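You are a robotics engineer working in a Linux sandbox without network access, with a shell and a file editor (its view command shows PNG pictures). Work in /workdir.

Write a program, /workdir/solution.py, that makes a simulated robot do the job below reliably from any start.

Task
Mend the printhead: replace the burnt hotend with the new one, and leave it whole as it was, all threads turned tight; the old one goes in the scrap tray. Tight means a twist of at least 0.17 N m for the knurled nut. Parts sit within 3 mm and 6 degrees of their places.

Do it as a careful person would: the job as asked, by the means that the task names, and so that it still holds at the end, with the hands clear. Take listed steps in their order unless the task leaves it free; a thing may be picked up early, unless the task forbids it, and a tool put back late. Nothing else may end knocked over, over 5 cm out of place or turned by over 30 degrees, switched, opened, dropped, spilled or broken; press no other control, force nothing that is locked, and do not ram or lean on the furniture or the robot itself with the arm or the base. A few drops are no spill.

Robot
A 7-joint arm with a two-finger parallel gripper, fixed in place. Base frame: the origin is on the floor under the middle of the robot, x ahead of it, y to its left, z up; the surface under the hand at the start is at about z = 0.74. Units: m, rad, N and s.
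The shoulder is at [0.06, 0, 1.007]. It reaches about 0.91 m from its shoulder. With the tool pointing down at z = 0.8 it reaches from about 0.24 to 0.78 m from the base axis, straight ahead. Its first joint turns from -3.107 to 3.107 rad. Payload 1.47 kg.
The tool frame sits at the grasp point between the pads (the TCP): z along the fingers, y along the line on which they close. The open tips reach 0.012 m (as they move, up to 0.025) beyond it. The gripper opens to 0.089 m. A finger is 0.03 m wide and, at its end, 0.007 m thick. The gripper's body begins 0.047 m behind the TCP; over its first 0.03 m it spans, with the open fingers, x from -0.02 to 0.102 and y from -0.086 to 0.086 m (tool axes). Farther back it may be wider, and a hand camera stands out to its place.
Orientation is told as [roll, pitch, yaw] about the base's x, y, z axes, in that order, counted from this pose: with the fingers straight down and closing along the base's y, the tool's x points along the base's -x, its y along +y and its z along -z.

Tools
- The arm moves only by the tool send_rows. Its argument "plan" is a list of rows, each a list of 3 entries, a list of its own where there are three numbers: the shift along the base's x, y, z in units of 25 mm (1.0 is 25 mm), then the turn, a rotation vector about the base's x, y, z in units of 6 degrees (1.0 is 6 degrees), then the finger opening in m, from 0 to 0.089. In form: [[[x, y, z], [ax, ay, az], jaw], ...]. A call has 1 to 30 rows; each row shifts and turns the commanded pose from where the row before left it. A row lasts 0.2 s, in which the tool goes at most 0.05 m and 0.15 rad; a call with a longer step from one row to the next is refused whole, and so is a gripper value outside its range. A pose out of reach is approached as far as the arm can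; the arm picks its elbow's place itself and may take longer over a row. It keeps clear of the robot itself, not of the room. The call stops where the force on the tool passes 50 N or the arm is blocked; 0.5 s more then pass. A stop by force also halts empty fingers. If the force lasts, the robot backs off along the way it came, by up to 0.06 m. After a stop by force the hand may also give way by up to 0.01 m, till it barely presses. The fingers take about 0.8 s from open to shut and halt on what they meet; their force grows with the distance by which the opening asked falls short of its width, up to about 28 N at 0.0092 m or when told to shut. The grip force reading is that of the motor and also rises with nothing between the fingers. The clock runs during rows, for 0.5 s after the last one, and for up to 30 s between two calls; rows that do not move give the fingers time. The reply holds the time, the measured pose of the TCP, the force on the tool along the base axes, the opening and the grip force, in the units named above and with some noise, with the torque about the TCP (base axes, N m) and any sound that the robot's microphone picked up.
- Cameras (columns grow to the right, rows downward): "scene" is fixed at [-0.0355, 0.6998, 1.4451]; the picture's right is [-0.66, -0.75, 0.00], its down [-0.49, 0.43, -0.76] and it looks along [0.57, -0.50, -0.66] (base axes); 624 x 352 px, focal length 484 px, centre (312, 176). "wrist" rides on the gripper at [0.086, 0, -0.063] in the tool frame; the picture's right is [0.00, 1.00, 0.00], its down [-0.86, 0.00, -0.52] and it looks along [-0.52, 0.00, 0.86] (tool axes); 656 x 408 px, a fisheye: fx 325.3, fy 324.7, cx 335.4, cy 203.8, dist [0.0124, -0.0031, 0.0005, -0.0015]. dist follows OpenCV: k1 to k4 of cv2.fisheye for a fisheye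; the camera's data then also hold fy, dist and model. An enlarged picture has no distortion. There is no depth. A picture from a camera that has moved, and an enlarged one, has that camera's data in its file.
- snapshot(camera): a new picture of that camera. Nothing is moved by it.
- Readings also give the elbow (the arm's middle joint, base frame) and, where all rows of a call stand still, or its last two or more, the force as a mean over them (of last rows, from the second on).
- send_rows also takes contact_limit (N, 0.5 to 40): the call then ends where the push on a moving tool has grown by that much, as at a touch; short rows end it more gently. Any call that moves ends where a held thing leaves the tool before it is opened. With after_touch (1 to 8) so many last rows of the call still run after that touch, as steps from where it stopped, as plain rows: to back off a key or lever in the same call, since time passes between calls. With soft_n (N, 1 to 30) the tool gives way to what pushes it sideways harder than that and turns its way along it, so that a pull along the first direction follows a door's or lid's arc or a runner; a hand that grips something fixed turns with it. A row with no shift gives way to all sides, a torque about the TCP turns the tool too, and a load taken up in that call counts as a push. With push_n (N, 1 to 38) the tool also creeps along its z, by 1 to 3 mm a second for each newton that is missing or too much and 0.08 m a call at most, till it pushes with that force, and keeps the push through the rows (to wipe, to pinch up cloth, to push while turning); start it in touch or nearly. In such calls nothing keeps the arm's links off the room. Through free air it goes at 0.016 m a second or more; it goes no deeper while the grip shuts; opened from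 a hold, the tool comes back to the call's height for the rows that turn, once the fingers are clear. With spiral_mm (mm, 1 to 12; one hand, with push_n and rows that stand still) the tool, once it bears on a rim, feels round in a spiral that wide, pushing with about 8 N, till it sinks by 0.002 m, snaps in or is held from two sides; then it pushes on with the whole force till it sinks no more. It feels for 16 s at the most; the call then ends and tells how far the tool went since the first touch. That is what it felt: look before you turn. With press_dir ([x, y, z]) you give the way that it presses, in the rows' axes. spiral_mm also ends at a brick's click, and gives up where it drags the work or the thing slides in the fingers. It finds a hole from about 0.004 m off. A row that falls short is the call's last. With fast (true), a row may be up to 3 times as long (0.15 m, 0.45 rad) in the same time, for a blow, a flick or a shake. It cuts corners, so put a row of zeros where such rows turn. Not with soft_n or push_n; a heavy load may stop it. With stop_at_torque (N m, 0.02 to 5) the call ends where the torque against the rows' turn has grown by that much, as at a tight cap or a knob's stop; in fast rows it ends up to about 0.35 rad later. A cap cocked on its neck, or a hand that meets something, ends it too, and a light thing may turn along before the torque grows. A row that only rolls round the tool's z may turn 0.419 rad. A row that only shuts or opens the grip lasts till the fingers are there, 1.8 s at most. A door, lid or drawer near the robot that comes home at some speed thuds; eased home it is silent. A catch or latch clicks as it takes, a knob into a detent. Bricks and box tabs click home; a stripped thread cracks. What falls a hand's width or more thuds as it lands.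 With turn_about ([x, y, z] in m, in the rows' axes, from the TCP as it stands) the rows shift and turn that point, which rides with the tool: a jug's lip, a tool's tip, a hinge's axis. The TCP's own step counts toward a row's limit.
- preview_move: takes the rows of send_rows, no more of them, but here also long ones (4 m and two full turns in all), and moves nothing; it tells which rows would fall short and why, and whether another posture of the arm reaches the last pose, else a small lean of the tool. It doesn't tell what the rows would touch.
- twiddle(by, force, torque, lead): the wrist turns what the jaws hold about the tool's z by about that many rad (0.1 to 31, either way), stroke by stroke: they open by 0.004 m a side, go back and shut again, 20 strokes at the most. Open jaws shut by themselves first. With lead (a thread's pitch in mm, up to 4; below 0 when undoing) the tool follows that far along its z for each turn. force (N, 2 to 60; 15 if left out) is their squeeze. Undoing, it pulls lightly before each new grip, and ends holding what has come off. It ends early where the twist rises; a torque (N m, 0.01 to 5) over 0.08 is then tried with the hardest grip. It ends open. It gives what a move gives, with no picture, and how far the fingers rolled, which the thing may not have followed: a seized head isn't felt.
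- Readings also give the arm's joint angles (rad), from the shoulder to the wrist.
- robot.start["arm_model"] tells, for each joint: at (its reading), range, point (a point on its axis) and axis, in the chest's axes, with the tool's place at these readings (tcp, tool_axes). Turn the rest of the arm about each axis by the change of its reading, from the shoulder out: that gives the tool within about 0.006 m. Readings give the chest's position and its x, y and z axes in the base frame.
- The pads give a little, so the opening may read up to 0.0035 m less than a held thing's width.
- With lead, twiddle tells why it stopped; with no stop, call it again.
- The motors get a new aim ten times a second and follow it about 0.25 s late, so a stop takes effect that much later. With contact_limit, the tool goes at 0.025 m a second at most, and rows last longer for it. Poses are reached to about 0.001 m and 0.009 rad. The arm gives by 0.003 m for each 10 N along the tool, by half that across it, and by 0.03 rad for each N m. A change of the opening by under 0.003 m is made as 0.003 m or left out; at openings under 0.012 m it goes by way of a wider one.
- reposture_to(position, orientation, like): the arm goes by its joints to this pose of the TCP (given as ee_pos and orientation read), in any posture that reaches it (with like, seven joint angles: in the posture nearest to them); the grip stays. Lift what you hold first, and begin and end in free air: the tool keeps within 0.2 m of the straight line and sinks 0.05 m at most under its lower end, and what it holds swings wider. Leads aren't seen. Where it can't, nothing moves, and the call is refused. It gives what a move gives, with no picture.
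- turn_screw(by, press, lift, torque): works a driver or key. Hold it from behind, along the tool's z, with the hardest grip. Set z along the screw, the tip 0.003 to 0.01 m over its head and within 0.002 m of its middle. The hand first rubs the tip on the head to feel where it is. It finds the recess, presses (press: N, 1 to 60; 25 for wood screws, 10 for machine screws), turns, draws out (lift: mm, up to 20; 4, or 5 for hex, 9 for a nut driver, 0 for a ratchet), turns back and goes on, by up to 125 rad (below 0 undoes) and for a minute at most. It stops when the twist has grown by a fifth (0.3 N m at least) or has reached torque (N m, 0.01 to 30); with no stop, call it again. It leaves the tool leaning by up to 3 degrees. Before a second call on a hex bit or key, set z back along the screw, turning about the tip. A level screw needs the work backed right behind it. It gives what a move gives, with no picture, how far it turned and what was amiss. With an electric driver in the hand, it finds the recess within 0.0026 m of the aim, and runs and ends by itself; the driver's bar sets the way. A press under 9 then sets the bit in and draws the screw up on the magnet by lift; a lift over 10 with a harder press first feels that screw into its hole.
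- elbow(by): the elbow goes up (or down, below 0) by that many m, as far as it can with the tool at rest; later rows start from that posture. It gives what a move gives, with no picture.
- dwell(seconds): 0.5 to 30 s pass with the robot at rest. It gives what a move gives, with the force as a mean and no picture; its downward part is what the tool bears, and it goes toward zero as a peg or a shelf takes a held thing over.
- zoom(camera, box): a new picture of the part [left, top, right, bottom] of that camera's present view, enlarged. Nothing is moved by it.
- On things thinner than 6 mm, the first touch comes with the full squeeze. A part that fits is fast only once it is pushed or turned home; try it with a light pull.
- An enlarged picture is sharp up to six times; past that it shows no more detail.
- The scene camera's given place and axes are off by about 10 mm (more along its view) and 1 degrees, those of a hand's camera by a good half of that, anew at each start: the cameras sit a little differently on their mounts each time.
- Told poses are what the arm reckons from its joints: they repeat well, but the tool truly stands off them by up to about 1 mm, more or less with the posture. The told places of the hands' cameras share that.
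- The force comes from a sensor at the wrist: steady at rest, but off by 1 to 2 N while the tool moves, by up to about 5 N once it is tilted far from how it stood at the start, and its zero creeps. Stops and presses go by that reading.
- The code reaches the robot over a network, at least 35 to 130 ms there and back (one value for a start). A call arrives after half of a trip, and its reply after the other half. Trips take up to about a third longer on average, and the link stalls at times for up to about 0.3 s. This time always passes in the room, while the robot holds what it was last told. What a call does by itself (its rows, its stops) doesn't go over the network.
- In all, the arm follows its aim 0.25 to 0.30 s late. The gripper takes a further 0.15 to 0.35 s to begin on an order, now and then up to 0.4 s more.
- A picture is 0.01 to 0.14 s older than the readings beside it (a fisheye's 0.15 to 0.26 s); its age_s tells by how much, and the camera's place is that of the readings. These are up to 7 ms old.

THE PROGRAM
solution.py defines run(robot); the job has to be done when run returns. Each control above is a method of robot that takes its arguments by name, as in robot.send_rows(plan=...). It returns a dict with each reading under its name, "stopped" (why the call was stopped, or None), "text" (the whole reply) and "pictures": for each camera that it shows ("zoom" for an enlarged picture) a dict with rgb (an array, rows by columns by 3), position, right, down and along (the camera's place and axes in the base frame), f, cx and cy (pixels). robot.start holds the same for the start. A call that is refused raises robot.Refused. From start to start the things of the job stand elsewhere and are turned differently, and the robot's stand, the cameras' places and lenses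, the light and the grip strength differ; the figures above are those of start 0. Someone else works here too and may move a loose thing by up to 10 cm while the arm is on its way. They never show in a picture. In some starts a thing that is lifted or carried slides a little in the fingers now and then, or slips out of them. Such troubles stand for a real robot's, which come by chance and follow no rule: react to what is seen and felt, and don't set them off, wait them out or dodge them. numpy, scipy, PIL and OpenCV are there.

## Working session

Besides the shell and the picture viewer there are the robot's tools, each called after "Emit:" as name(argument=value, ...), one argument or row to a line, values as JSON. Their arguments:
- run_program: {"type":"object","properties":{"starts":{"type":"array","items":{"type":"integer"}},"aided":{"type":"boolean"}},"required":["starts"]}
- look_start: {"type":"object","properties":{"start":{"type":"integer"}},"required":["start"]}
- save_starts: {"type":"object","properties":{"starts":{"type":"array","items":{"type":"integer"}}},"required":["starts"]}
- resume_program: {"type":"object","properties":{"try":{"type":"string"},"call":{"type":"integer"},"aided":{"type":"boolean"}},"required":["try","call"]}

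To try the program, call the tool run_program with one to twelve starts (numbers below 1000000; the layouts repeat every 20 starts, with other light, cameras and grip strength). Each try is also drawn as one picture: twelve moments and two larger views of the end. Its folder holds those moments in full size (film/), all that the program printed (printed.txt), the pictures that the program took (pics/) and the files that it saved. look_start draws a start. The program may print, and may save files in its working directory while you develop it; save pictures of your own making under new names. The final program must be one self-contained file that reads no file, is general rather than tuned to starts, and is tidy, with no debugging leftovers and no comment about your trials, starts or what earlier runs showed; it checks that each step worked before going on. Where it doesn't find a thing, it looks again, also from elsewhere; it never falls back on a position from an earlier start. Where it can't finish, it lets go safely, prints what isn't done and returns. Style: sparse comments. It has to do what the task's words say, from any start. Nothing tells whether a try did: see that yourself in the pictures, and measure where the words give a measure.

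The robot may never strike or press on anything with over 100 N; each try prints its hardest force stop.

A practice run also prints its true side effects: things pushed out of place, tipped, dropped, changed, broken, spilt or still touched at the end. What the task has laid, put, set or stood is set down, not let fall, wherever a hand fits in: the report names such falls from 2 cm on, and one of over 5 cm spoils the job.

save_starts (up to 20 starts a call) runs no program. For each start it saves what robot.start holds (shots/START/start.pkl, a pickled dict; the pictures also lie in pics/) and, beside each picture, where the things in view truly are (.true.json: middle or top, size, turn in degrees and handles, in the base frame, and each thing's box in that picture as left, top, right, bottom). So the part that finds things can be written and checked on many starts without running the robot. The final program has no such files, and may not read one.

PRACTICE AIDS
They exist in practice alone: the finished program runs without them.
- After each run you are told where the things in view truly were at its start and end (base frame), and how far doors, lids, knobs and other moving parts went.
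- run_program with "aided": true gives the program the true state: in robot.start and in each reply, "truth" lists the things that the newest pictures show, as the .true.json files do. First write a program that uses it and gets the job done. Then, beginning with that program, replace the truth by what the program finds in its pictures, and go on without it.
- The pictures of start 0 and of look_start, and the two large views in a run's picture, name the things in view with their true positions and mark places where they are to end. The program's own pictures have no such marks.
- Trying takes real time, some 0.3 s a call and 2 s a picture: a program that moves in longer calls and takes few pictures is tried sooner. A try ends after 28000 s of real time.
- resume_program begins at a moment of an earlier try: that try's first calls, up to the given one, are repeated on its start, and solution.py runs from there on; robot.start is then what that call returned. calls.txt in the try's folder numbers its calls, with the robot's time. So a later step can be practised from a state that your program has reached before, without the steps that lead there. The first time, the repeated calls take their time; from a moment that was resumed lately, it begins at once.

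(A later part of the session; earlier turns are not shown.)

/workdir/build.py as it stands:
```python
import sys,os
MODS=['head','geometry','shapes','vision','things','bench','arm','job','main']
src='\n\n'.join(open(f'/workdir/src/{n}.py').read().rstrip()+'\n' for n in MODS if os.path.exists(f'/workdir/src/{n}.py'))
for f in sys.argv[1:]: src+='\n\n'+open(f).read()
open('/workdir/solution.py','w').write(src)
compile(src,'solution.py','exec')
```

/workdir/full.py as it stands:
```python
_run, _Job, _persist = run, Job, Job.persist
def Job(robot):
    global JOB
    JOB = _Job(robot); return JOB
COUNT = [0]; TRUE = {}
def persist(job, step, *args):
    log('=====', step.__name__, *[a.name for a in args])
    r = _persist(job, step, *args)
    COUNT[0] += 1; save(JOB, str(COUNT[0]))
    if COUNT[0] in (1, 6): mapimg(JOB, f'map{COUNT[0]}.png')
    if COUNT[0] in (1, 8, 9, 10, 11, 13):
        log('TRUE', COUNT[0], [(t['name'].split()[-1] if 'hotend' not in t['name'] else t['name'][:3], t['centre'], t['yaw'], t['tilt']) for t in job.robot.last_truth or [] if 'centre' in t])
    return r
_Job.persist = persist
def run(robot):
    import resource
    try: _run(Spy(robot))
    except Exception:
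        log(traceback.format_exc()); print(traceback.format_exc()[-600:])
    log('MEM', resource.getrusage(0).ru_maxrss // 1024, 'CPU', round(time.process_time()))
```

Emit:
run_program(
  starts=[1010,1011,1012,1013,1014,1015,1016,1017,1018,1019],
)

```text
start 1010: the program ran to its end; ended at 1026 s after 717 calls; force stops 0; side effects: none; picture: runs/059_start1010/film.png
truly, at the start (base frame, m): new hotend middle [0.347, 0.421, 0.751], turned -160.0 degrees; purple clamp middle [0.244, 0.484, 0.774], turned -45.0 degrees; black fan middle [0.244, 0.484, 0.793], turned -45.0 degrees; grey fan cover middle [0.244, 0.484, 0.798], turned -45.0 degrees; knurled nut middle [0.221, 0.508, 0.813], turned -45.0 degrees; knurled nut middle [0.267, 0.461, 0.813], turned -45.0 degrees; burnt hotend middle [0.239, 0.479, 0.769], turned -45.0 degrees; scrap tray top [0.104, 0.541, 0.744], turned -13.0 degrees; leaflet middle [0.466, 0.558, 0.873], turned -52.0 degrees
truly, at the end (base frame, m): new hotend middle [0.239, 0.48, 0.769], turned -45.0 degrees; purple clamp middle [0.244, 0.485, 0.774], turned -45.0 degrees; black fan middle [0.243, 0.485, 0.793], turned -45.0 degrees; grey fan cover middle [0.244, 0.485, 0.798], turned -45.0 degrees; knurled nut middle [0.221, 0.508, 0.813], turned -97.0 degrees; knurled nut middle [0.267, 0.461, 0.813], turned -96.0 degrees; burnt hotend middle [0.105, 0.546, 0.755], turned 61.0 degrees; scrap tray top [0.104, 0.541, 0.744], turned -13.0 degrees; scrap tray middle [0.104, 0.541, 0.753], turned -13.0 degrees; leaflet middle [0.466, 0.558, 0.873], turned -52.0 degrees
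The hotend is replaced and both nuts are tight.

start 1011: the program ran to its end; ended at 1138 s after 765 calls; force stops 0; side effects: none; picture: runs/059_start1011/film.png
truly, at the start (base frame, m): new hotend middle [0.195, 0.355, 0.751], turned 51.0 degrees; purple clamp middle [0.208, 0.52, 0.774], turned -45.0 degrees; black fan middle [0.208, 0.52, 0.793], turned -45.0 degrees; grey fan cover middle [0.208, 0.52, 0.798], turned -45.0 degrees; knurled nut middle [0.185, 0.543, 0.813], turned -45.0 degrees; knurled nut middle [0.232, 0.496, 0.813], turned -45.0 degrees; burnt hotend middle [0.203, 0.514, 0.769], turned -45.0 degrees; scrap tray top [0.135, 0.762, 0.744], turned -26.0 degrees
truly, at the end (base frame, m): new hotend middle [0.203, 0.515, 0.769], turned -46.0 degrees; purple clamp middle [0.208, 0.52, 0.774], turned -45.0 degrees; black fan middle [0.208, 0.52, 0.793], turned -45.0 degrees; grey fan cover middle [0.209, 0.519, 0.798], turned -45.0 degrees; knurled nut middle [0.185, 0.543, 0.813], turned -28.0 degrees; knurled nut middle [0.232, 0.496, 0.813], turned -130.0 degrees; burnt hotend middle [0.141, 0.766, 0.755], turned -26.0 degrees; scrap tray top [0.135, 0.762, 0.744], turned -26.0 degrees; leaflet middle [0.381, 0.574, 0.873], turned -39.0 degrees; scrap tray middle [0.135, 0.762, 0.753], turned -26.0 degrees
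The hotend is replaced and both nuts are tight.

start 1012: the program ran to its end; ended at 1161 s after 767 calls; force stops 0; side effects: none; picture: runs/059_start1012/film.png
truly, at the start (base frame, m): new hotend middle [0.42, -0.341, 0.751], turned -25.0 degrees; purple clamp middle [0.414, -0.244, 0.774], turned -135.0 degrees; black fan middle [0.414, -0.244, 0.793], turned -135.0 degrees; grey fan cover middle [0.414, -0.244, 0.798], turned -135.0 degrees; knurled nut middle [0.437, -0.221, 0.813], turned -135.0 degrees; knurled nut middle [0.39, -0.267, 0.813], turned -135.0 degrees; burnt hotend middle [0.408, -0.239, 0.769], turned -135.0 degrees; scrap tray top [0.498, -0.034, 0.744], turned -158.0 degrees; leaflet middle [0.536, -0.438, 0.873], turned -135.0 degrees; scrap tray middle [0.498, -0.034, 0.753], turned -158.0 degrees
truly, at the end (base frame, m): new hotend middle [0.408, -0.239, 0.769], turned -135.0 degrees; purple clamp middle [0.413, -0.244, 0.774], turned -135.0 degrees; black fan middle [0.413, -0.243, 0.793], turned -135.0 degrees; grey fan cover middle [0.414, -0.243, 0.798], turned -135.0 degrees; knurled nut middle [0.437, -0.221, 0.813], turned 179.0 degrees; knurled nut middle [0.39, -0.267, 0.813], turned -178.0 degrees; burnt hotend middle [0.498, -0.034, 0.755], turned -83.0 degrees; scrap tray top [0.498, -0.034, 0.744], turned -158.0 degrees; leaflet middle [0.536, -0.438, 0.873], turned -135.0 degrees; scrap tray middle [0.498, -0.034, 0.753], turned -158.0 degrees
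The hotend is replaced and both nuts are tight.

start 1013: the program ran to its end; ended at 1099 s after 823 calls; force stops 0; side effects: none; picture: runs/059_start1013/film.png
truly, at the start (base frame, m): new hotend middle [0.573, 0.2, 0.751], turned 42.0 degrees; purple clamp middle [0.565, 0.07, 0.774], turned -90.0 degrees; black fan middle [0.565, 0.07, 0.793], turned -90.0 degrees; grey fan cover middle [0.565, 0.07, 0.798], turned -90.0 degrees; knurled nut middle [0.565, 0.103, 0.813], turned -90.0 degrees; knurled nut middle [0.565, 0.037, 0.813], turned -90.0 degrees; burnt hotend middle [0.558, 0.07, 0.769], turned -90.0 degrees; scrap tray top [0.58, 0.319, 0.744], turned -74.0 degrees; scrap tray middle [0.58, 0.319, 0.753], turned -74.0 degrees
truly, at the end (base frame, m): new hotend middle [0.558, 0.069, 0.769], turned -90.0 degrees; purple clamp middle [0.565, 0.07, 0.774], turned -90.0 degrees; black fan middle [0.565, 0.071, 0.793], turned -90.0 degrees; grey fan cover middle [0.565, 0.07, 0.798], turned -90.0 degrees; knurled nut middle [0.565, 0.103, 0.813], turned -132.0 degrees; knurled nut middle [0.565, 0.037, 0.813], turned -119.0 degrees; burnt hotend middle [0.577, 0.32, 0.755], turned 1.0 degrees; scrap tray top [0.58, 0.319, 0.744], turned -74.0 degrees; leaflet middle [0.789, 0.119, 0.873], turned -93.0 degrees; scrap tray middle [0.58, 0.319, 0.753], turned -74.0 degrees
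The hotend is replaced and both nuts are tight.

start 1014: the program ran to its end; ended at 784 s after 482 calls; force stops 0; side effects: none; picture: runs/059_start1014/film.png
truly, at the start (base frame, m): new hotend middle [0.374, 0.16, 0.751], turned -177.0 degrees; purple clamp middle [0.465, 0.27, 0.774], turned -90.0 degrees; grey fan cover middle [0.465, 0.27, 0.798], turned -90.0 degrees; knurled nut middle [0.465, 0.303, 0.813], turned -90.0 degrees; knurled nut middle [0.465, 0.237, 0.813], turned -90.0 degrees; burnt hotend middle [0.458, 0.27, 0.769], turned -90.0 degrees; scrap tray top [0.409, 0.51, 0.744], turned -98.0 degrees; leaflet middle [0.672, 0.211, 0.873], turned -89.0 degrees
truly, at the end (base frame, m): new hotend middle [0.458, 0.27, 0.769], turned -90.0 degrees; purple clamp middle [0.478, 0.177, 0.782], turned -179.0 degrees; black fan middle [0.364, 0.274, 0.747], turned 0.0 degrees; grey fan cover middle [0.428, 0.082, 0.748], turned -90.0 degrees; knurled nut middle [0.365, 0.37, 0.747], turned -137.0 degrees; knurled nut middle [0.477, 0.369, 0.747], turned -129.0 degrees; burnt hotend middle [0.409, 0.509, 0.755], turned -23.0 degrees; scrap tray top [0.409, 0.51, 0.744], turned -98.0 degrees; leaflet middle [0.672, 0.211, 0.873], turned -89.0 degrees; scrap tray middle [0.409, 0.51, 0.753], turned -98.0 degrees
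Stopped: there is no room for the clamp. Not done: fit the clamp; fit the fan; fit the fan cover; screw the right nut on tight; screw the left nut on tight.

start 1015: the program ran to its end; ended at 1054 s after 725 calls; force stops 0; side effects: none; picture: runs/059_start1015/film.png
truly, at the start (base frame, m): new hotend middle [0.556, -0.091, 0.751], turned -39.0 degrees; purple clamp middle [0.465, 0.17, 0.774], turned -90.0 degrees; black fan middle [0.465, 0.17, 0.793], turned -90.0 degrees; grey fan cover middle [0.465, 0.17, 0.798], turned -90.0 degrees; knurled nut middle [0.465, 0.203, 0.813], turned -90.0 degrees; knurled nut middle [0.465, 0.137, 0.813], turned -90.0 degrees; burnt hotend middle [0.458, 0.17, 0.769], turned -90.0 degrees; scrap tray top [0.388, 0.381, 0.744], turned -82.0 degrees; leaflet middle [0.672, 0.183, 0.873], turned -89.0 degrees; scrap tray middle [0.388, 0.381, 0.753], turned -82.0 degrees
truly, at the end (base frame, m): new hotend middle [0.457, 0.17, 0.769], turned -90.0 degrees; purple clamp middle [0.466, 0.17, 0.774], turned -90.0 degrees; black fan middle [0.466, 0.17, 0.793], turned -90.0 degrees; grey fan cover middle [0.465, 0.17, 0.798], turned -90.0 degrees; knurled nut middle [0.465, 0.203, 0.813], turned -144.0 degrees; knurled nut middle [0.465, 0.137, 0.813], turned -136.0 degrees; burnt hotend middle [0.386, 0.381, 0.755], turned -8.0 degrees; scrap tray top [0.388, 0.381, 0.744], turned -82.0 degrees; leaflet middle [0.672, 0.183, 0.873], turned -89.0 degrees; scrap tray middle [0.388, 0.381, 0.753], turned -82.0 degrees
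The hotend is replaced and both nuts are tight.

start 1016: the program ran to its end; ended at 1109 s after 749 calls; force stops 0; side effects: none; picture: runs/059_start1016/film.png
truly, at the start (base frame, m): new hotend middle [0.158, 0.462, 0.751], turned -91.0 degrees; purple clamp middle [0.244, 0.555, 0.774], turned -45.0 degrees; black fan middle [0.244, 0.555, 0.793], turned -45.0 degrees; grey fan cover middle [0.244, 0.555, 0.798], turned -45.0 degrees; knurled nut middle [0.221, 0.578, 0.813], turned -45.0 degrees; knurled nut middle [0.267, 0.532, 0.813], turned -45.0 degrees; burnt hotend middle [0.239, 0.55, 0.769], turned -45.0 degrees; scrap tray top [0.108, 0.644, 0.744], turned -73.0 degrees
truly, at the end (base frame, m): new hotend middle [0.238, 0.55, 0.769], turned -45.0 degrees; purple clamp middle [0.244, 0.556, 0.774], turned -45.0 degrees; black fan middle [0.244, 0.556, 0.793], turned -45.0 degrees; grey fan cover middle [0.244, 0.556, 0.798], turned -45.0 degrees; knurled nut middle [0.221, 0.578, 0.813], turned -101.0 degrees; knurled nut middle [0.267, 0.532, 0.813], turned -91.0 degrees; burnt hotend middle [0.105, 0.645, 0.755], turned 2.0 degrees; scrap tray top [0.108, 0.644, 0.744], turned -73.0 degrees; leaflet middle [0.382, 0.719, 0.873], turned -45.0 degrees; scrap tray middle [0.108, 0.644, 0.753], turned -73.0 degrees
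The hotend is replaced and both nuts are tight.

start 1017: the program ran to its end; ended at 969 s after 681 calls; force stops 0; side effects: none; picture: runs/059_start1017/film.png
truly, at the start (base frame, m): new hotend middle [0.397, 0.086, 0.751], turned -123.0 degrees; purple clamp middle [0.515, 0.12, 0.774], turned -90.0 degrees; black fan middle [0.515, 0.12, 0.793], turned -90.0 degrees; grey fan cover middle [0.515, 0.12, 0.798], turned -90.0 degrees; knurled nut middle [0.515, 0.153, 0.813], turned -90.0 degrees; knurled nut middle [0.515, 0.087, 0.813], turned -90.0 degrees; burnt hotend middle [0.508, 0.12, 0.769], turned -90.0 degrees; scrap tray top [0.582, 0.378, 0.744], turned -103.0 degrees; leaflet middle [0.701, 0.0, 0.873], turned -78.0 degrees; scrap tray middle [0.582, 0.378, 0.753], turned -103.0 degrees
truly, at the end (base frame, m): new hotend middle [0.507, 0.12, 0.769], turned -90.0 degrees; purple clamp middle [0.516, 0.12, 0.774], turned -90.0 degrees; black fan middle [0.515, 0.12, 0.793], turned -90.0 degrees; grey fan cover middle [0.515, 0.12, 0.798], turned -90.0 degrees; knurled nut middle [0.515, 0.153, 0.813], turned -132.0 degrees; knurled nut middle [0.515, 0.087, 0.813], turned -129.0 degrees; burnt hotend middle [0.579, 0.381, 0.755], turned -28.0 degrees; scrap tray top [0.582, 0.378, 0.744], turned -103.0 degrees; leaflet middle [0.701, 0.0, 0.873], turned -78.0 degrees; scrap tray middle [0.582, 0.378, 0.753], turned -103.0 degrees
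The hotend is replaced and both nuts are tight.

start 1018: the program ran to its end; ended at 1008 s after 727 calls; force stops 0; side effects: none; picture: runs/059_start1018/film.png
truly, at the start (base frame, m): new hotend middle [0.623, 0.131, 0.751], turned -78.0 degrees; purple clamp middle [0.597, 0.272, 0.774], turned -45.0 degrees; grey fan cover middle [0.597, 0.272, 0.798], turned -45.0 degrees; knurled nut middle [0.574, 0.296, 0.813], turned -45.0 degrees; knurled nut middle [0.621, 0.249, 0.813], turned -45.0 degrees; burnt hotend middle [0.592, 0.267, 0.769], turned -45.0 degrees; scrap tray top [0.393, 0.401, 0.744], turned -48.0 degrees; orange filament spool middle [0.173, 0.598, 0.816], turned -40.0 degrees; scrap tray middle [0.393, 0.401, 0.753], turned -48.0 degrees; blue rail middle [0.059, 0.613, 0.758], turned -47.0 degrees
truly, at the end (base frame, m): new hotend middle [0.592, 0.267, 0.769], turned -45.0 degrees; purple clamp middle [0.597, 0.273, 0.774], turned -45.0 degrees; black fan middle [0.597, 0.273, 0.793], turned -45.0 degrees; grey fan cover middle [0.597, 0.273, 0.798], turned -45.0 degrees; knurled nut middle [0.574, 0.296, 0.813], turned -61.0 degrees; knurled nut middle [0.621, 0.249, 0.813], turned -51.0 degrees; burnt hotend middle [0.392, 0.404, 0.755], turned -48.0 degrees; scrap tray top [0.393, 0.401, 0.744], turned -48.0 degrees; leaflet middle [0.754, 0.44, 0.873], turned -44.0 degrees; scrap tray middle [0.393, 0.401, 0.753], turned -48.0 degrees
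The hotend is replaced and both nuts are tight.

start 1019: the program ran to its end; ended at 1219 s after 843 calls; force stops 0; side effects: none; picture: runs/059_start1019/film.png
truly, at the start (base frame, m): new hotend middle [0.723, -0.216, 0.751], turned 95.0 degrees; purple clamp middle [0.665, 0.02, 0.774], turned -90.0 degrees; black fan middle [0.665, 0.02, 0.793], turned -90.0 degrees; grey fan cover middle [0.665, 0.02, 0.798], turned -90.0 degrees; knurled nut middle [0.665, 0.053, 0.813], turned -90.0 degrees; knurled nut middle [0.665, -0.013, 0.813], turned -90.0 degrees; burnt hotend middle [0.658, 0.02, 0.769], turned -90.0 degrees; scrap tray top [0.702, 0.256, 0.744], turned -74.0 degrees; scrap tray middle [0.702, 0.256, 0.753], turned -74.0 degrees
truly, at the end (base frame, m): new hotend middle [0.657, 0.02, 0.769], turned -90.0 degrees; purple clamp middle [0.664, 0.02, 0.774], turned -90.0 degrees; black fan middle [0.664, 0.02, 0.793], turned -90.0 degrees; grey fan cover middle [0.665, 0.02, 0.798], turned -90.0 degrees; knurled nut middle [0.665, 0.053, 0.813], turned -127.0 degrees; knurled nut middle [0.665, -0.013, 0.813], turned -120.0 degrees; burnt hotend middle [0.702, 0.256, 0.755], turned 107.0 degrees; scrap tray top [0.702, 0.256, 0.744], turned -74.0 degrees; leaflet middle [0.882, 0.016, 0.873], turned -89.0 degrees; scrap tray middle [0.702, 0.256, 0.753], turned -74.0 degrees
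The hotend is replaced and both nuts are tight.
```

```bash
cd /workdir && cp solution.py final_v2.py && grep -c "left the tool" runs/059_start*/calls.txt; tail -3 runs/059_start1014/calls.txt | cut -c1-200; python3 build.py dev.py full.py
```

```text
runs/059_start1010/calls.txt:0
runs/059_start1011/calls.txt:0
runs/059_start1012/calls.txt:0
runs/059_start1013/calls.txt:0
runs/059_start1014/calls.txt:0
runs/059_start1015/calls.txt:0
runs/059_start1016/calls.txt:0
runs/059_start1017/calls.txt:0
runs/059_start1018/calls.txt:0
runs/059_start1019/calls.txt:0
480 779.8 s send_rows
481 781.1 s send_rows
482 783.5 s send_rows
```

Emit:
run_program(
  starts=[1014],
  aided=true,
)

```text
start 1014: the program ran to its end; ended at 1092 s after 764 calls; force stops 0; side effects: none; picture: runs/060_start1014/film.png
truly, at the start (base frame, m): new hotend middle [0.374, 0.16, 0.751], turned -177.0 degrees; purple clamp middle [0.465, 0.27, 0.774], turned -90.0 degrees; grey fan cover middle [0.465, 0.27, 0.798], turned -90.0 degrees; knurled nut middle [0.465, 0.303, 0.813], turned -90.0 degrees; knurled nut middle [0.465, 0.237, 0.813], turned -90.0 degrees; burnt hotend middle [0.458, 0.27, 0.769], turned -90.0 degrees; scrap tray top [0.409, 0.51, 0.744], turned -98.0 degrees; leaflet middle [0.672, 0.211, 0.873], turned -89.0 degrees
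truly, at the end (base frame, m): new hotend middle [0.457, 0.269, 0.769], turned -90.0 degrees; purple clamp middle [0.466, 0.27, 0.774], turned -90.0 degrees; black fan middle [0.466, 0.271, 0.793], turned -90.0 degrees; grey fan cover middle [0.465, 0.27, 0.798], turned -90.0 degrees; knurled nut middle [0.465, 0.303, 0.813], turned -157.0 degrees; knurled nut middle [0.465, 0.237, 0.813], turned -150.0 degrees; burnt hotend middle [0.412, 0.509, 0.755], turned -23.0 degrees; scrap tray top [0.409, 0.51, 0.744], turned -98.0 degrees; leaflet middle [0.672, 0.211, 0.873], turned -89.0 degrees; scrap tray middle [0.409, 0.51, 0.753], turned -98.0 degrees
The hotend is replaced and both nuts are tight.
```

```bash
cd /workdir && ls && python3 build.py && md5sum solution.py final_v2.py && wc -l src/* solution.py
```

```text
build.py
cal0.pkl
dev.py
dev0.py
dev1.py
drop.py
dv.py
e1.py
e10.py
e11.py
e12.py
e2.py
e3.py
e4.py
e5.py
e6.py
e7.py
e8.py
e9.py
ed.py
final_v1.py
final_v2.py
fitview.py
full.py
mont.py
pics
rep.py
runs
seed.txt
shots
solution.py
src
src_v1
start0
stress.py
summ.py
t1.py
t10.py
t11.py
t12.py
t13.py
t14.py
t15.py
t16.py
t17.py
t18.py
t19.py
t2.py
t20.py
t21.py
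t22.py
t23.py
t24.py
t25.py
t26.py
t27.py
t28.py
t29.py
t3.py
t30.py
t31.py
t32.py
t33.py
t34.py
t4.py
t5.py
t6.py
t7.py
t8.py
t9.py
vt.py
29d53fb2ea4319e00fa97fbf9f7b6ff6  solution.py
29d53fb2ea4319e00fa97fbf9f7b6ff6  final_v2.py
   127 src/arm.py
   105 src/bench.py
   188 src/geometry.py
    30 src/head.py
   732 src/job.py
    16 src/main.py
   129 src/shapes.py
   127 src/things.py
   338 src/vision.py
  1808 solution.py
  3600 total
```

```bash
cd /workdir && cat runs/059_start1014/printed.txt | head -50; ls runs/059_start1014 | head -30; ls runs/059_start1014/pics | wc -l; tail -40 runs/059_start1014/calls.txt
```

```text
Stopped: there is no room for the clamp. Not done: fit the clamp; fit the fan; fit the fan cover; screw the right nut on tight; screw the left nut on tight.
calls.txt
film
film.png
pics
printed.txt
solution.py
140
443 698.8 s snapshot
444 700.9 s send_rows
445 702.5 s send_rows
446 702.6 s zoom
447 705.7 s send_rows
448 705.7 s zoom
449 727.7 s elbow
450 734.3 s send_rows
451 736.2 s send_rows
452 737.6 s send_rows
453 737.7 s zoom
454 739.0 s send_rows
455 741.0 s send_rows
456 741.1 s zoom
457 742.3 s send_rows
458 743.1 s send_rows
459 743.9 s send_rows
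460 744.8 s send_rows
461 745.6 s send_rows
462 747.0 s send_rows
463 748.5 s send_rows
464 749.6 s send_rows
465 756.3 s send_rows
466 757.7 s send_rows
467 757.8 s snapshot
468 759.8 s send_rows
469 761.9 s send_rows
470 763.1 s send_rows
471 764.8 s send_rows
472 765.6 s send_rows
473 771.0 s send_rows
474 771.1 s zoom
475 772.4 s send_rows
476 774.4 s send_rows
477 774.5 s zoom
478 776.7 s send_rows
479 778.1 s send_rows
480 779.8 s send_rows
481 781.1 s send_rows
482 783.5 s send_rows
```

View /workdir/runs/059_start1014/film.png

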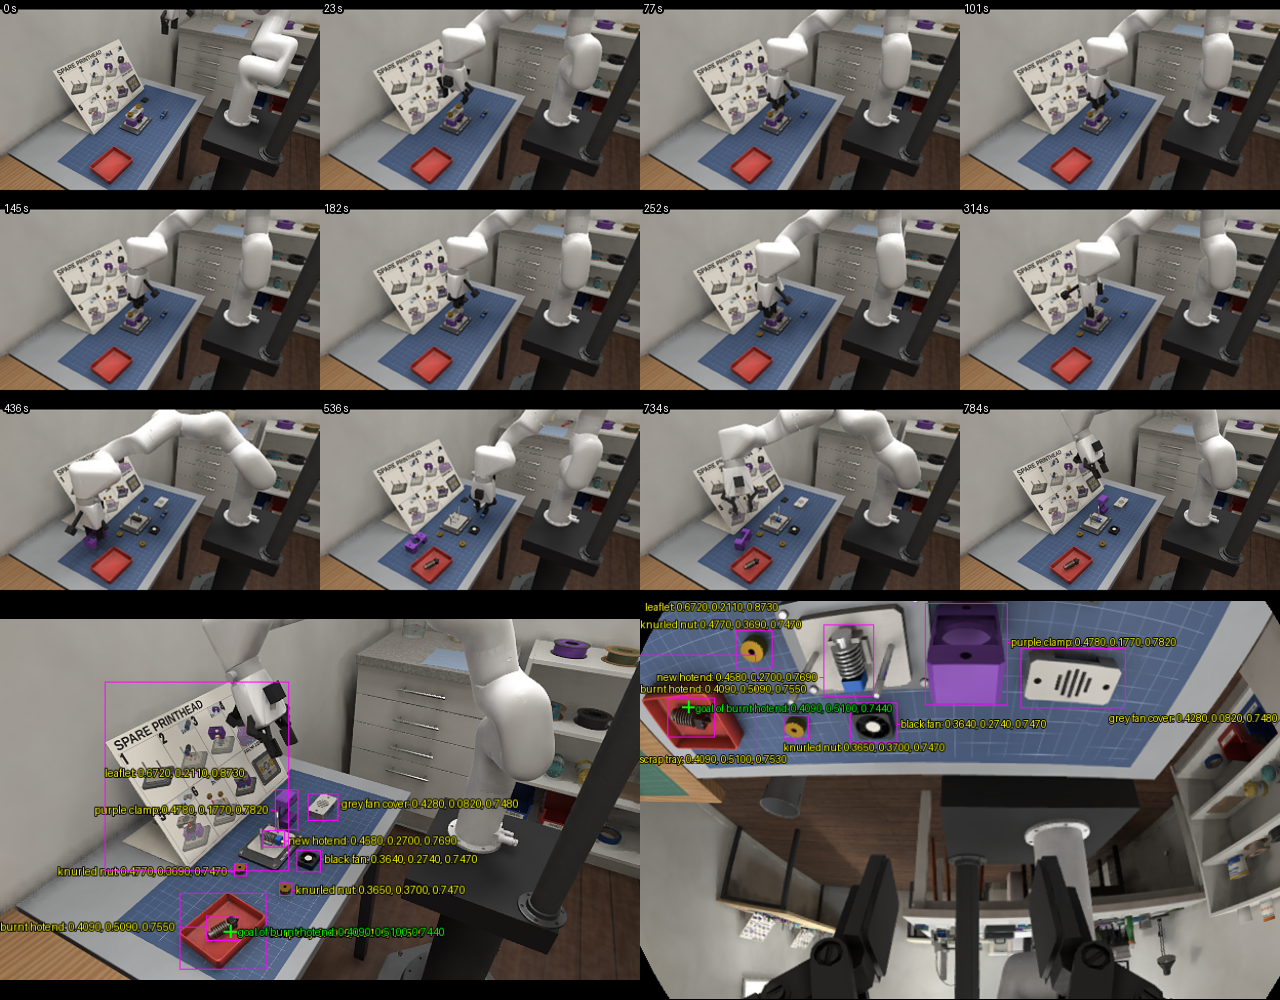

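```bash
cd /workdir && cat src/job.py | sed -n 1,380p
```

```text
# The job

ON_STUD = (0.2 * MM, 0.2 * MM, 3 * MM, 0.003, 0.003, 0.001)
IN_HAND = (4 * MM, 0.6 * MM, 3 * MM, 0.005, 0.06, 0.01)
NUT_IN_HAND = (0.2 * MM, 0.3 * MM, 3 * MM, 0.001, 0.001, 0.001)
SEATED = (3 * MM, 3 * MM, 3 * MM, 0.05, 0.05, 0.05)
CRADLED = (3 * MM, 3 * MM, 3 * MM, 0.02, 0.3, 0.05)
NEARLY = (MM, MM, MM, 0.01, 0.01, 0.01)
SURE, PLAIN, CERTAIN = 0.5, 0.6, 0.7
HOVER, ROOMY = 35 * MM, 15 * MM
THREAD, PITCH, ON_STUD_TIPS, BLOCK_DIAGONAL = 6.2 * MM, MM, 68 * MM, 25 * MM
SNUG, TIGHT, LEAST_TIGHT = 0.16, 0.28, 0.21
LOOKOUTS = ((0.08, -0.04, 0), (-0.08, -0.04, -180), (0, -0.1, -90), (0.12, -0.1, -150), (-0.12, -0.1, -30))
NUDGES = np.array([(0, 0, 0), (0, 0, 0), (0, 1, 0), (0, -1, 0), (1, 0, 0), (-1, 0, 0)]) * MM


class Job:
    def __init__(self, robot):
        self.robot, self.arm = robot, Arm(robot)
        self.nuts, self.cover, self.fan, self.clamp, self.burnt, self.new, self.tray = make_things()
        self.fixture = Thing("fixture", fixture_shape(), 1)
        self.things = [self.fixture, *self.nuts, self.cover, self.fan, self.clamp, self.burnt, self.new, self.tray]
        self.bench = self.held = self.grip = self.in_hand = None
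        self.tried_places, self.bumps, self.setbacks = [], [], 0

    def persist(self, step, *args):
        """Begins a step again after a setback, with less liking for the grip that was used."""
        self.bumps, self.setbacks = [], 0
        while self.setbacks < 8:
            try:
                if self.held and self.held not in args:
                    self.park()
                return step(*args)
            except (Setback, self.robot.Refused, ValueError) as setback:
                reason = setback
                self.setbacks += 1
                if self.grip:
                    self.grip.cost += 10
        raise Unfinished(reason)

    def bodies(self, *but):
        return [(t.shape, t.pose) for t in self.things if t.pose and t is not self.held and t not in but]

    def loose(self, place, within):
        """The things that lie about that place and are not on the fixture."""
        return [t for t in self.things if t.pose and t is not self.held and not self.on_fixture(t.pose.p)
                and np.linalg.norm(t.pose.p - place) < t.shape.radius + within]

    def on_fixture(self, place):
        return np.hypot(*self.fixture.pose.inv(place)[:2]) < 0.05

    def load(self):
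        return [(self.held.shape, self.arm.pose * self.in_hand)] if self.held else []

    def seat(self, thing):
        return self.fixture.pose * thing.seat

    def over(self, x, y, z, yaw):
        return self.fixture.pose * hand(x, y, z, yaw * DEG)

    # Moving

    def fits(self, tool, opening, heights, margin=4 * MM):
        """Whether the hand can stand there with that opening."""
        opening = round(opening, 3)
        return (self.arm.reaches(tool) and self.bench.headroom(heights, tool(finger_points(opening))) > 0.5 * MM
                and self.bench.headroom(heights, hand_points(tool, opening)) > margin)

    def travel(self, goal, opening=None):
        """Up, across and down to the goal, as low as the things on the way allow."""
        arm = self.arm
        opening = arm.jaw if self.held or opening is None else opening
        if arm.askew > 0.8:
            arm.call("elbow", by=0.15)
            self.check_hold()
        if arm.askew > 1.5 and not leans_far(arm.aim):
            with suppress(self.robot.Refused):
                self.swing_to(self.over(0, -0.12, 0.32, -90))
        widths = {round(w, 3) for w in (arm.width, arm.width if self.held else opening)}
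        points = [finger_points(w) for w in widths]
        if self.held:
            points.append(self.in_hand(box_points(self.held.shape)))
        points, heights = np.concatenate(points), grow(self.bench.heights(self.bodies()), 6 * MM)
        way = [arm.aim] + arm.line(Pose((*goal.p[:2], arm.aim.p[2]), goal.R), 0.015)
        gaps = [self.bench.headroom(heights, np.r_[tool(points), hand_points(tool, max(widths))]) for tool in way]
        need = arm.aim.p[2] - np.array(gaps) + 8 * MM
        ramp = np.linspace(arm.aim.p[2], goal.p[2], len(way))
        if self.held:
            ramp[1:-1] = ramp.min()
        need = np.maximum(need, ramp)
        k = np.arange(len(way))
        need = (need - 0.012 * (np.abs(k[:, None] - k) - 1).clip(0)).max(1)
        went = need[0] < arm.aim.p[2] + MM or arm.lift(need[0] - arm.aim.p[2])
        arm.jaw = opening
        went = went and arm.follow([tool.raised(z - tool.p[2]) for tool, z in zip(way, need)][1:], hold=1)
        if went and arm.aim.p[2] > goal.p[2] + MM:
            went = arm.move(goal, 0.01, hold=1, contact_limit=8)
        if np.linalg.norm(arm.pose.p - arm.aim.p) > 1.5 * MM:
            arm.aim = arm.pose
        self.check_hold()
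        if not went:
            raise Blocked(f"the arm was stopped on its way: {arm.stopped or 'out of reach'}")

    # Finding

    def look(self, point=None, radius=None):
        """A hand picture, enlarged about the point if one is given."""
        view = self.arm.snapshot() if point is None else self.arm.zoom(point, radius)
        view.blind += self.load()
        return view

    def find_printhead(self):
        shape = printhead_shape([*self.nuts, self.cover, self.clamp])
        places = grid(0.85, 6 * MM) + (0, 0, TABLE)
        places = places[np.abs(np.hypot(places[:, 0], places[:, 1]) - 0.55) < 0.3]

        def candidates(view):
            found = hunt(view, shape, places, np.arange(24) * 15 * DEG)[:1]
            # Of its two like sides, the nozzle's is the one toward the robot.
            return [(score, pose if pose.R[:, 1] @ pose.p > 0 else pose.turned(PI)) for score, pose in found]

        def lookouts():
            seen = [c for pic in self.robot.start["pictures"].values() for c in candidates(View(pic))]
            for _, pose in sorted(seen, key=lambda c: -c[0]):
                yield pose * hand(-0.02, -0.12, 0.29)
            for angle in np.array((30, 60, 0, -30, -60, 90)) * DEG:
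                yield at(yaw=angle) * hand(0.42, 0, TABLE + 0.33, -PI / 2)

        for tool in lookouts():
            try:
                self.swing_to(tool)
            except self.robot.Refused:
                continue
            for score, pose in candidates(self.arm.snapshot()):
                if score > 0.12:
                    self.fixture.pose = pose
                    return shape
        raise Unfinished("the printhead was not found")

    def swing_to(self, tool):
        """Goes to a high pose with the elbow up, which leaves the wrist free to turn."""
        arm = self.arm
        if arm.aim.p[2] < TABLE + 0.32:
            arm.lift(TABLE + 0.32 - arm.aim.p[2], 0.03)
        arm.call("reposture_to", position=tool.p.tolist(), orientation=[0, 0, float(heading(tool))],
                 like=[float(azimuth(tool.p)), 0, 0, 1.9, 0, 1.4, float(wrist_angle(tool))])
        arm.aim = tool
        arm.move(tool, hold=1)

    def get_bearings(self):
        """Finds the fixture, the hand camera's true place, the tray, the new hotend and the free mat."""
        arm, shape = self.arm, self.find_printhead()
        surveys = []
        for x, y, yaw in LOOKOUTS[:2]:
            arm.move(self.over(x, y, 0.27, yaw), 0.03, hold=2)
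            surveys.append(arm.snapshot())
        arm.mount.cast = np.mean([view.mat_colour[:2] for view in surveys], 0) - MAT_CHROMA
        self.bench = Bench(self.fixture.pose, surveys, [(shape, self.fixture.pose)])
        views = []
        for x, y, yaw in ((0, 0, -180), (0, -0.02, -90), (0.03, -0.04, 0), (-0.02, 0.01, 0)):
            self.travel(self.over(x, y, 0.14, yaw))
            views.append(arm.zoom(self.fixture.pose((0, 0, 0.03)), 0.1))
        support, self.fixture.pose = fit_mount(views, shape, self.fixture.pose)
        if support < 0.7:
            raise Setback("the printhead could not be made out from close by")
        for part in (*self.nuts, self.cover, self.fan, self.clamp, self.burnt):
            part.pose = self.seat(part)
        bench, free = self.bench, self.bench.relief(self.bodies()) == 0
        for thing in (self.tray, self.new):
            places = bench.cells[::2, ::2][(free & (bench.off_mat < thing.shape.radius))[::2, ::2]] + thing.resting().p
            found = [f for view in surveys for f in hunt(view, thing.shape, places, thing.yaws)]
            thing.pose = max([(0.05, None), *found], key=lambda f: f[0])[1]
            thing.last = self.fixture.pose
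        self.bench = Bench(self.fixture.pose, surveys, self.bodies())

    def sight(self, thing, guess, reach=10 * MM):
        """The thing's pose from a close picture, or None if it is not about there."""
        shape, others = thing.shape, self.bodies(thing)
        view = self.look(guess(shape.middle), max(0.07, shape.radius + 0.025))
        turns = (0,) if thing in self.nuts and abs(guess.R[2, 2]) > 0.9 else np.arange(-9, 10, 3) * DEG
        shifts = grid(30 * MM, 1.2 * MM) if thing is self.tray else grid(reach, 0.8 * MM)
        pose, _ = best_shift(view, shape, [guess.turned(a) for a in turns], shifts, others)
        pose = slide([view], shape, pose, others)
        return pose if view.support(shape, refine([view], shape, pose, NEARLY, others), others) > PLAIN else None

    def best_grip(self, thing, pose, *without):
        """The cheapest grip with room to open and to shut; only as a last resort may the hand brush the leaflet."""
        tiers = [(extra, self.bench.heights(self.bodies(thing, *without), give), margin) for extra, give, margin in
                 ((0, 0, ROOMY), (20, 0, 4 * MM), (150, 4 * MM, 4 * MM), (250, 9 * MM, 4 * MM))]
        costs = {grip: grip.cost + 45 * sum(cdist(grip.tips(pose), tips).min() < 8 * MM for tips in self.bumps)
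                 for grip in thing.grips if grip.suits(pose)}
        options = [(cost + extra, grip, room) for grip, cost in costs.items() for extra, *room in tiers]
        return next((grip for _, grip, room in sorted(options, key=lambda o: o[0])
                     if all(self.fits(grip.tool(pose), w, *room) for w in (grip.opening, grip.width - 3 * MM))), None)

    def inspect(self, thing, guess):
        """Goes over the guessed place and looks. True if the thing is there."""
        thing.pose, grip = guess, self.best_grip(thing, guess)
        try:
            if grip:
                self.grip = grip
                self.travel(grip.tool(guess, HOVER), grip.opening)
            else:
                self.travel(self.lookout(guess.p, 0.13))
        except (Blocked, self.robot.Refused):
            thing.lose(guess)
            raise
        thing.lose(guess)
        thing.pose = self.sight(thing, guess)
        if thing.pose:
            thing.searched.clear()
        return thing.pose is not None

    def lookout(self, point, height, turn=0.0):
        """A pose from which the hand camera shows that point."""
        for back in sorted(np.arange(-0.1, 0.3, 0.02), key=abs):
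            tool = at(*point[:2], 0, azimuth(point)) * hand(-back, 0, TABLE + height, turn - PI / 2)
            if self.arm.reaches(tool):
                break
        return tool.raised(max(0, 0.02 - self.bench.headroom(self.bench.leaflet + TABLE, hand_points(tool, 0.089))))

    def locate(self, thing):
        """Leaves the hand over the thing, its pose fresh. Looks further afield if it has gone."""
        if thing.pose and self.inspect(thing, thing.pose):
            return
        doubtful = [(0, None)]
        for place in self.leads(thing):
            with suppress(Blocked):
                support, pose = self.recognise(thing, place)
                if support < CERTAIN:
                    doubtful.append((support, pose))
                elif self.inspect(thing, pose):
                    return
        support, pose = max(doubtful, key=lambda fit: fit[0])
        if support < SURE or not self.inspect(thing, pose):
            raise Setback(f"the {thing.name} was not found")

    def leads(self, thing):
        """From one lookout after another, the two likeliest places that have not been searched lately."""
        bench, last = self.bench, thing.last(thing.shape.middle)
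        tops = bench.cells + (bench.relief(self.bodies(), STUD_LENGTH) + 8 * MM)[..., None] * Z

        def distance(place):
            return np.linalg.norm((tops - place)[..., :2], axis=2)

        hunch = 0.4 * np.exp(-distance(last) / 0.04) + 0.2 * np.exp(-distance(self.fixture.pose.p) / 0.04)
        within = (bench.off_mat < thing.shape.radius) & (bench.leaflet == 0) & (np.abs(distance(0) - 0.56) < 0.28)
        tools = [self.lookout(last, 0.22)] + [self.over(x, y, 0.27, yaw) for x, y, yaw in LOOKOUTS]
        for tool in filter(self.arm.reaches, tools):
            self.travel(tool, 0.089)
            clues = ndimage.gaussian_filter(self.clues(thing, tops) * within, thing.shape.radius / 2.5 / CELL)
            for _ in range(2):
                scores = (hunch + clues * np.exp(-distance(last) / (0.15 + 0.1 * len(thing.searched)))) * within
                for place in thing.searched:
                    scores[distance(place) < 0.035] = 0
                thing.searched.append(tops.reshape(-1, 3)[scores.argmax()])
                yield thing.searched[-1]

    def clues(self, thing, tops):
        """For each cell, whether a new picture shows the thing's colour there, plus whether something lies there."""
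        bench, view, bodies, colour = self.bench, self.look(), self.bodies(), thing.shape.colour
        alike = view.silhouette([(shape, pose) for shape, pose in bodies if colour in shape.spots])
        own = view.sample(view.colours[colour] * ~alike, view.project(tops))
        return own + (bench.seen(view, bodies)[1] & (bench.bare | bench.clutter))

    def recognise(self, thing, place):
        """The support and the pose of the thing, however it lies, from two pictures of that place."""
        views = []
        for turn in (-0.7, 0.7):
            self.travel(self.lookout(place, max(0.14, place[2] - TABLE + 0.11), turn))
            views.append(self.look(place, max(0.08, thing.shape.radius + 0.035)))
        seats = [self.seat(thing).raised(THREAD * (thing in self.nuts))] if thing.seat else []

        def among(others, perch=0.0):
            floor = TABLE - grow(-self.bench.relief(others, STUD_LENGTH).clip(perch), 4 * MM)
            return identify(views, thing, place, lambda pts: pts[..., 2] - self.bench.read(floor, pts), others, seats)

        missing = self.recheck(views, place)
        support, pose = among(self.bodies())
        if thing in (self.clamp, self.cover) and support < CERTAIN and self.on_fixture(place):
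            support, pose = max((support, pose), among(self.bodies(), ON_STUD_TIPS), key=lambda fit: fit[0])
        if missing and support < CERTAIN:
            # They may have been knocked away, not just covered.
            without = among(self.bodies(*missing))
            if without[0] > CERTAIN:
                support, pose = without
                for neighbour in missing:
                    neighbour.lose(neighbour.pose)
        for view in views:
            self.bench.update(view, self.bodies() + [(thing.shape, pose)] * int(support > SURE))
        return support, pose and min(thing.twins(pose), key=lambda twin: np.linalg.norm(twin.to(thing.last)[3:]))

    def recheck(self, views, place):
        """Corrects the poses of the loose things about that place; tells which parts among them do not show."""
        missing = []
        for thing in self.loose(place, 0.05):
            shape, others = thing.shape, self.bodies(thing)
            pose, _ = best_shift(views[0], shape, [thing.pose], grid(10 * MM, MM), others)
            pose = slide(views, shape, pose, others)
            if max(view.support(shape, pose, others) for view in views) > PLAIN:
                thing.pose = pose
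            elif thing is not self.tray:
                missing.append(thing)
        return missing

    # Taking hold

    def approach(self, thing):
        """Brings the open fingers round the thing."""
        arm = self.arm
        self.locate(thing)
        grip = self.best_grip(thing, thing.pose)
        if not grip:
            self.make_room(thing)
            raise Setback(f"the fingers had no room at the {thing.name}")
        goal, self.grip = grip.tool(thing.pose), grip
        if np.abs(arm.aim.to(goal)[3:]).max() > 0.2 or abs(arm.jaw - grip.opening) > MM:
            self.travel(grip.tool(thing.pose, HOVER), grip.opening)
        arm.move(grip.tool(thing.pose, HOVER - 8 * MM))
        if not arm.move(goal, 5 * MM, hold=1, contact_limit=6):
            self.misgrip(thing, f"the fingers met something at the {thing.name}")
        pose = self.sight(thing, thing.pose, 4 * MM)
        if pose and grip.edge_on:
            pose = thing.pose
        if not pose or np.linalg.norm(pose.p - thing.pose.p) > 2.5 * MM:
            raise Setback(f"the {thing.name} has moved")
        thing.pose = pose
        arm.settle(grip.tool(pose))

    def make_room(self, thing):
        """Lays a part that is in the fingers' way elsewhere, or else moves the thing itself."""
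        for other in self.loose(thing.pose.p, 0.06):
            if self.best_grip(thing, thing.pose, other) and self.best_grip(other, other.pose):
                self.tried_places.append(other.pose.p)
                self.pick(other)
                return self.park()
        self.draw_out(thing)

    def draw_out(self, thing):
        """Draws a hemmed-in thing into the open, with the shut fingertips on its top."""
        arm, bench, pose = self.arm, self.bench, thing.pose
        heights, body = bench.heights(self.bodies(thing)), pose(thing.shape.outside)
        top = np.array((*pose(thing.shape.middle)[:2], body[:, 2].max() + MM))

        def hindrance(shift):
            way = np.concatenate([body + shift * k for k in (0.3, 0.6, 1, 1.4)])
            return np.sum((bench.read(heights, way) > way[:, 2] + 3 * MM) | (bench.read(bench.off_mat, way) > 0))

        shifts = sorted((np.array((*xy, 0)) for r in (0.025, 0.05) for xy in circle(r, n=12)), key=hindrance)
        for shift in (s for s in shifts[:12] if self.best_grip(thing, pose.shifted(s))):
            for ahead, lean, yaw in product((0, 6 * MM), (0, 15 * DEG, -15 * DEG), np.arange(12) * 30 * DEG):
                start = hand(*top + ahead * shift / np.linalg.norm(shift), yaw, lean) * at(z=-tip_reach(0))
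                if self.fits(start, 0, heights) and self.fits(start.shifted(shift), 0, heights):
                    self.travel(start.raised(0.015), 0.0)
                    thing.lose(pose.shifted(shift))
                    arm.lift(TABLE - top[2] - 0.012, 2 * MM, contact_limit=2)
                    arm.move(arm.aim.shifted(shift), 3 * MM, push_n=3)
                    arm.aim = arm.pose
                    arm.lift(HOVER)
                    return

    def misgrip(self, thing, reason):
        """Backs away, so that the thing is looked at anew, and notes where the fingers were sent."""
        self.bumps.append(self.grip.tips(thing.pose))
        self.arm.set_jaw(self.grip.opening)
        self.arm.move(self.grip.tool(thing.pose, HOVER), 0.01)
        thing.lose(thing.pose)
        raise Setback(reason)

    def roll_over(self, hotend):
        """Tips a hotend off the edge of its block and grips it again; the fingers stay round it, or it rolls away."""
        arm, pose, level = self.arm, hotend.pose, self.arm.aim
        heights = self.bench.heights(self.bodies(hotend))
        for height, side in product((MM, 6 * MM), (1, -1)):
            tool = (pose * Pose(R=rot(y=side * 18 * DEG)) * pose.inv * level).raised(height)
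            if self.fits(tool, self.grip.opening, heights):
                for goal, opening in ((tool, self.grip.opening), (level, 0)):
                    arm.move(goal, MM, hold=1, contact_limit=8)
                    arm.set_jaw(opening)
                return
```

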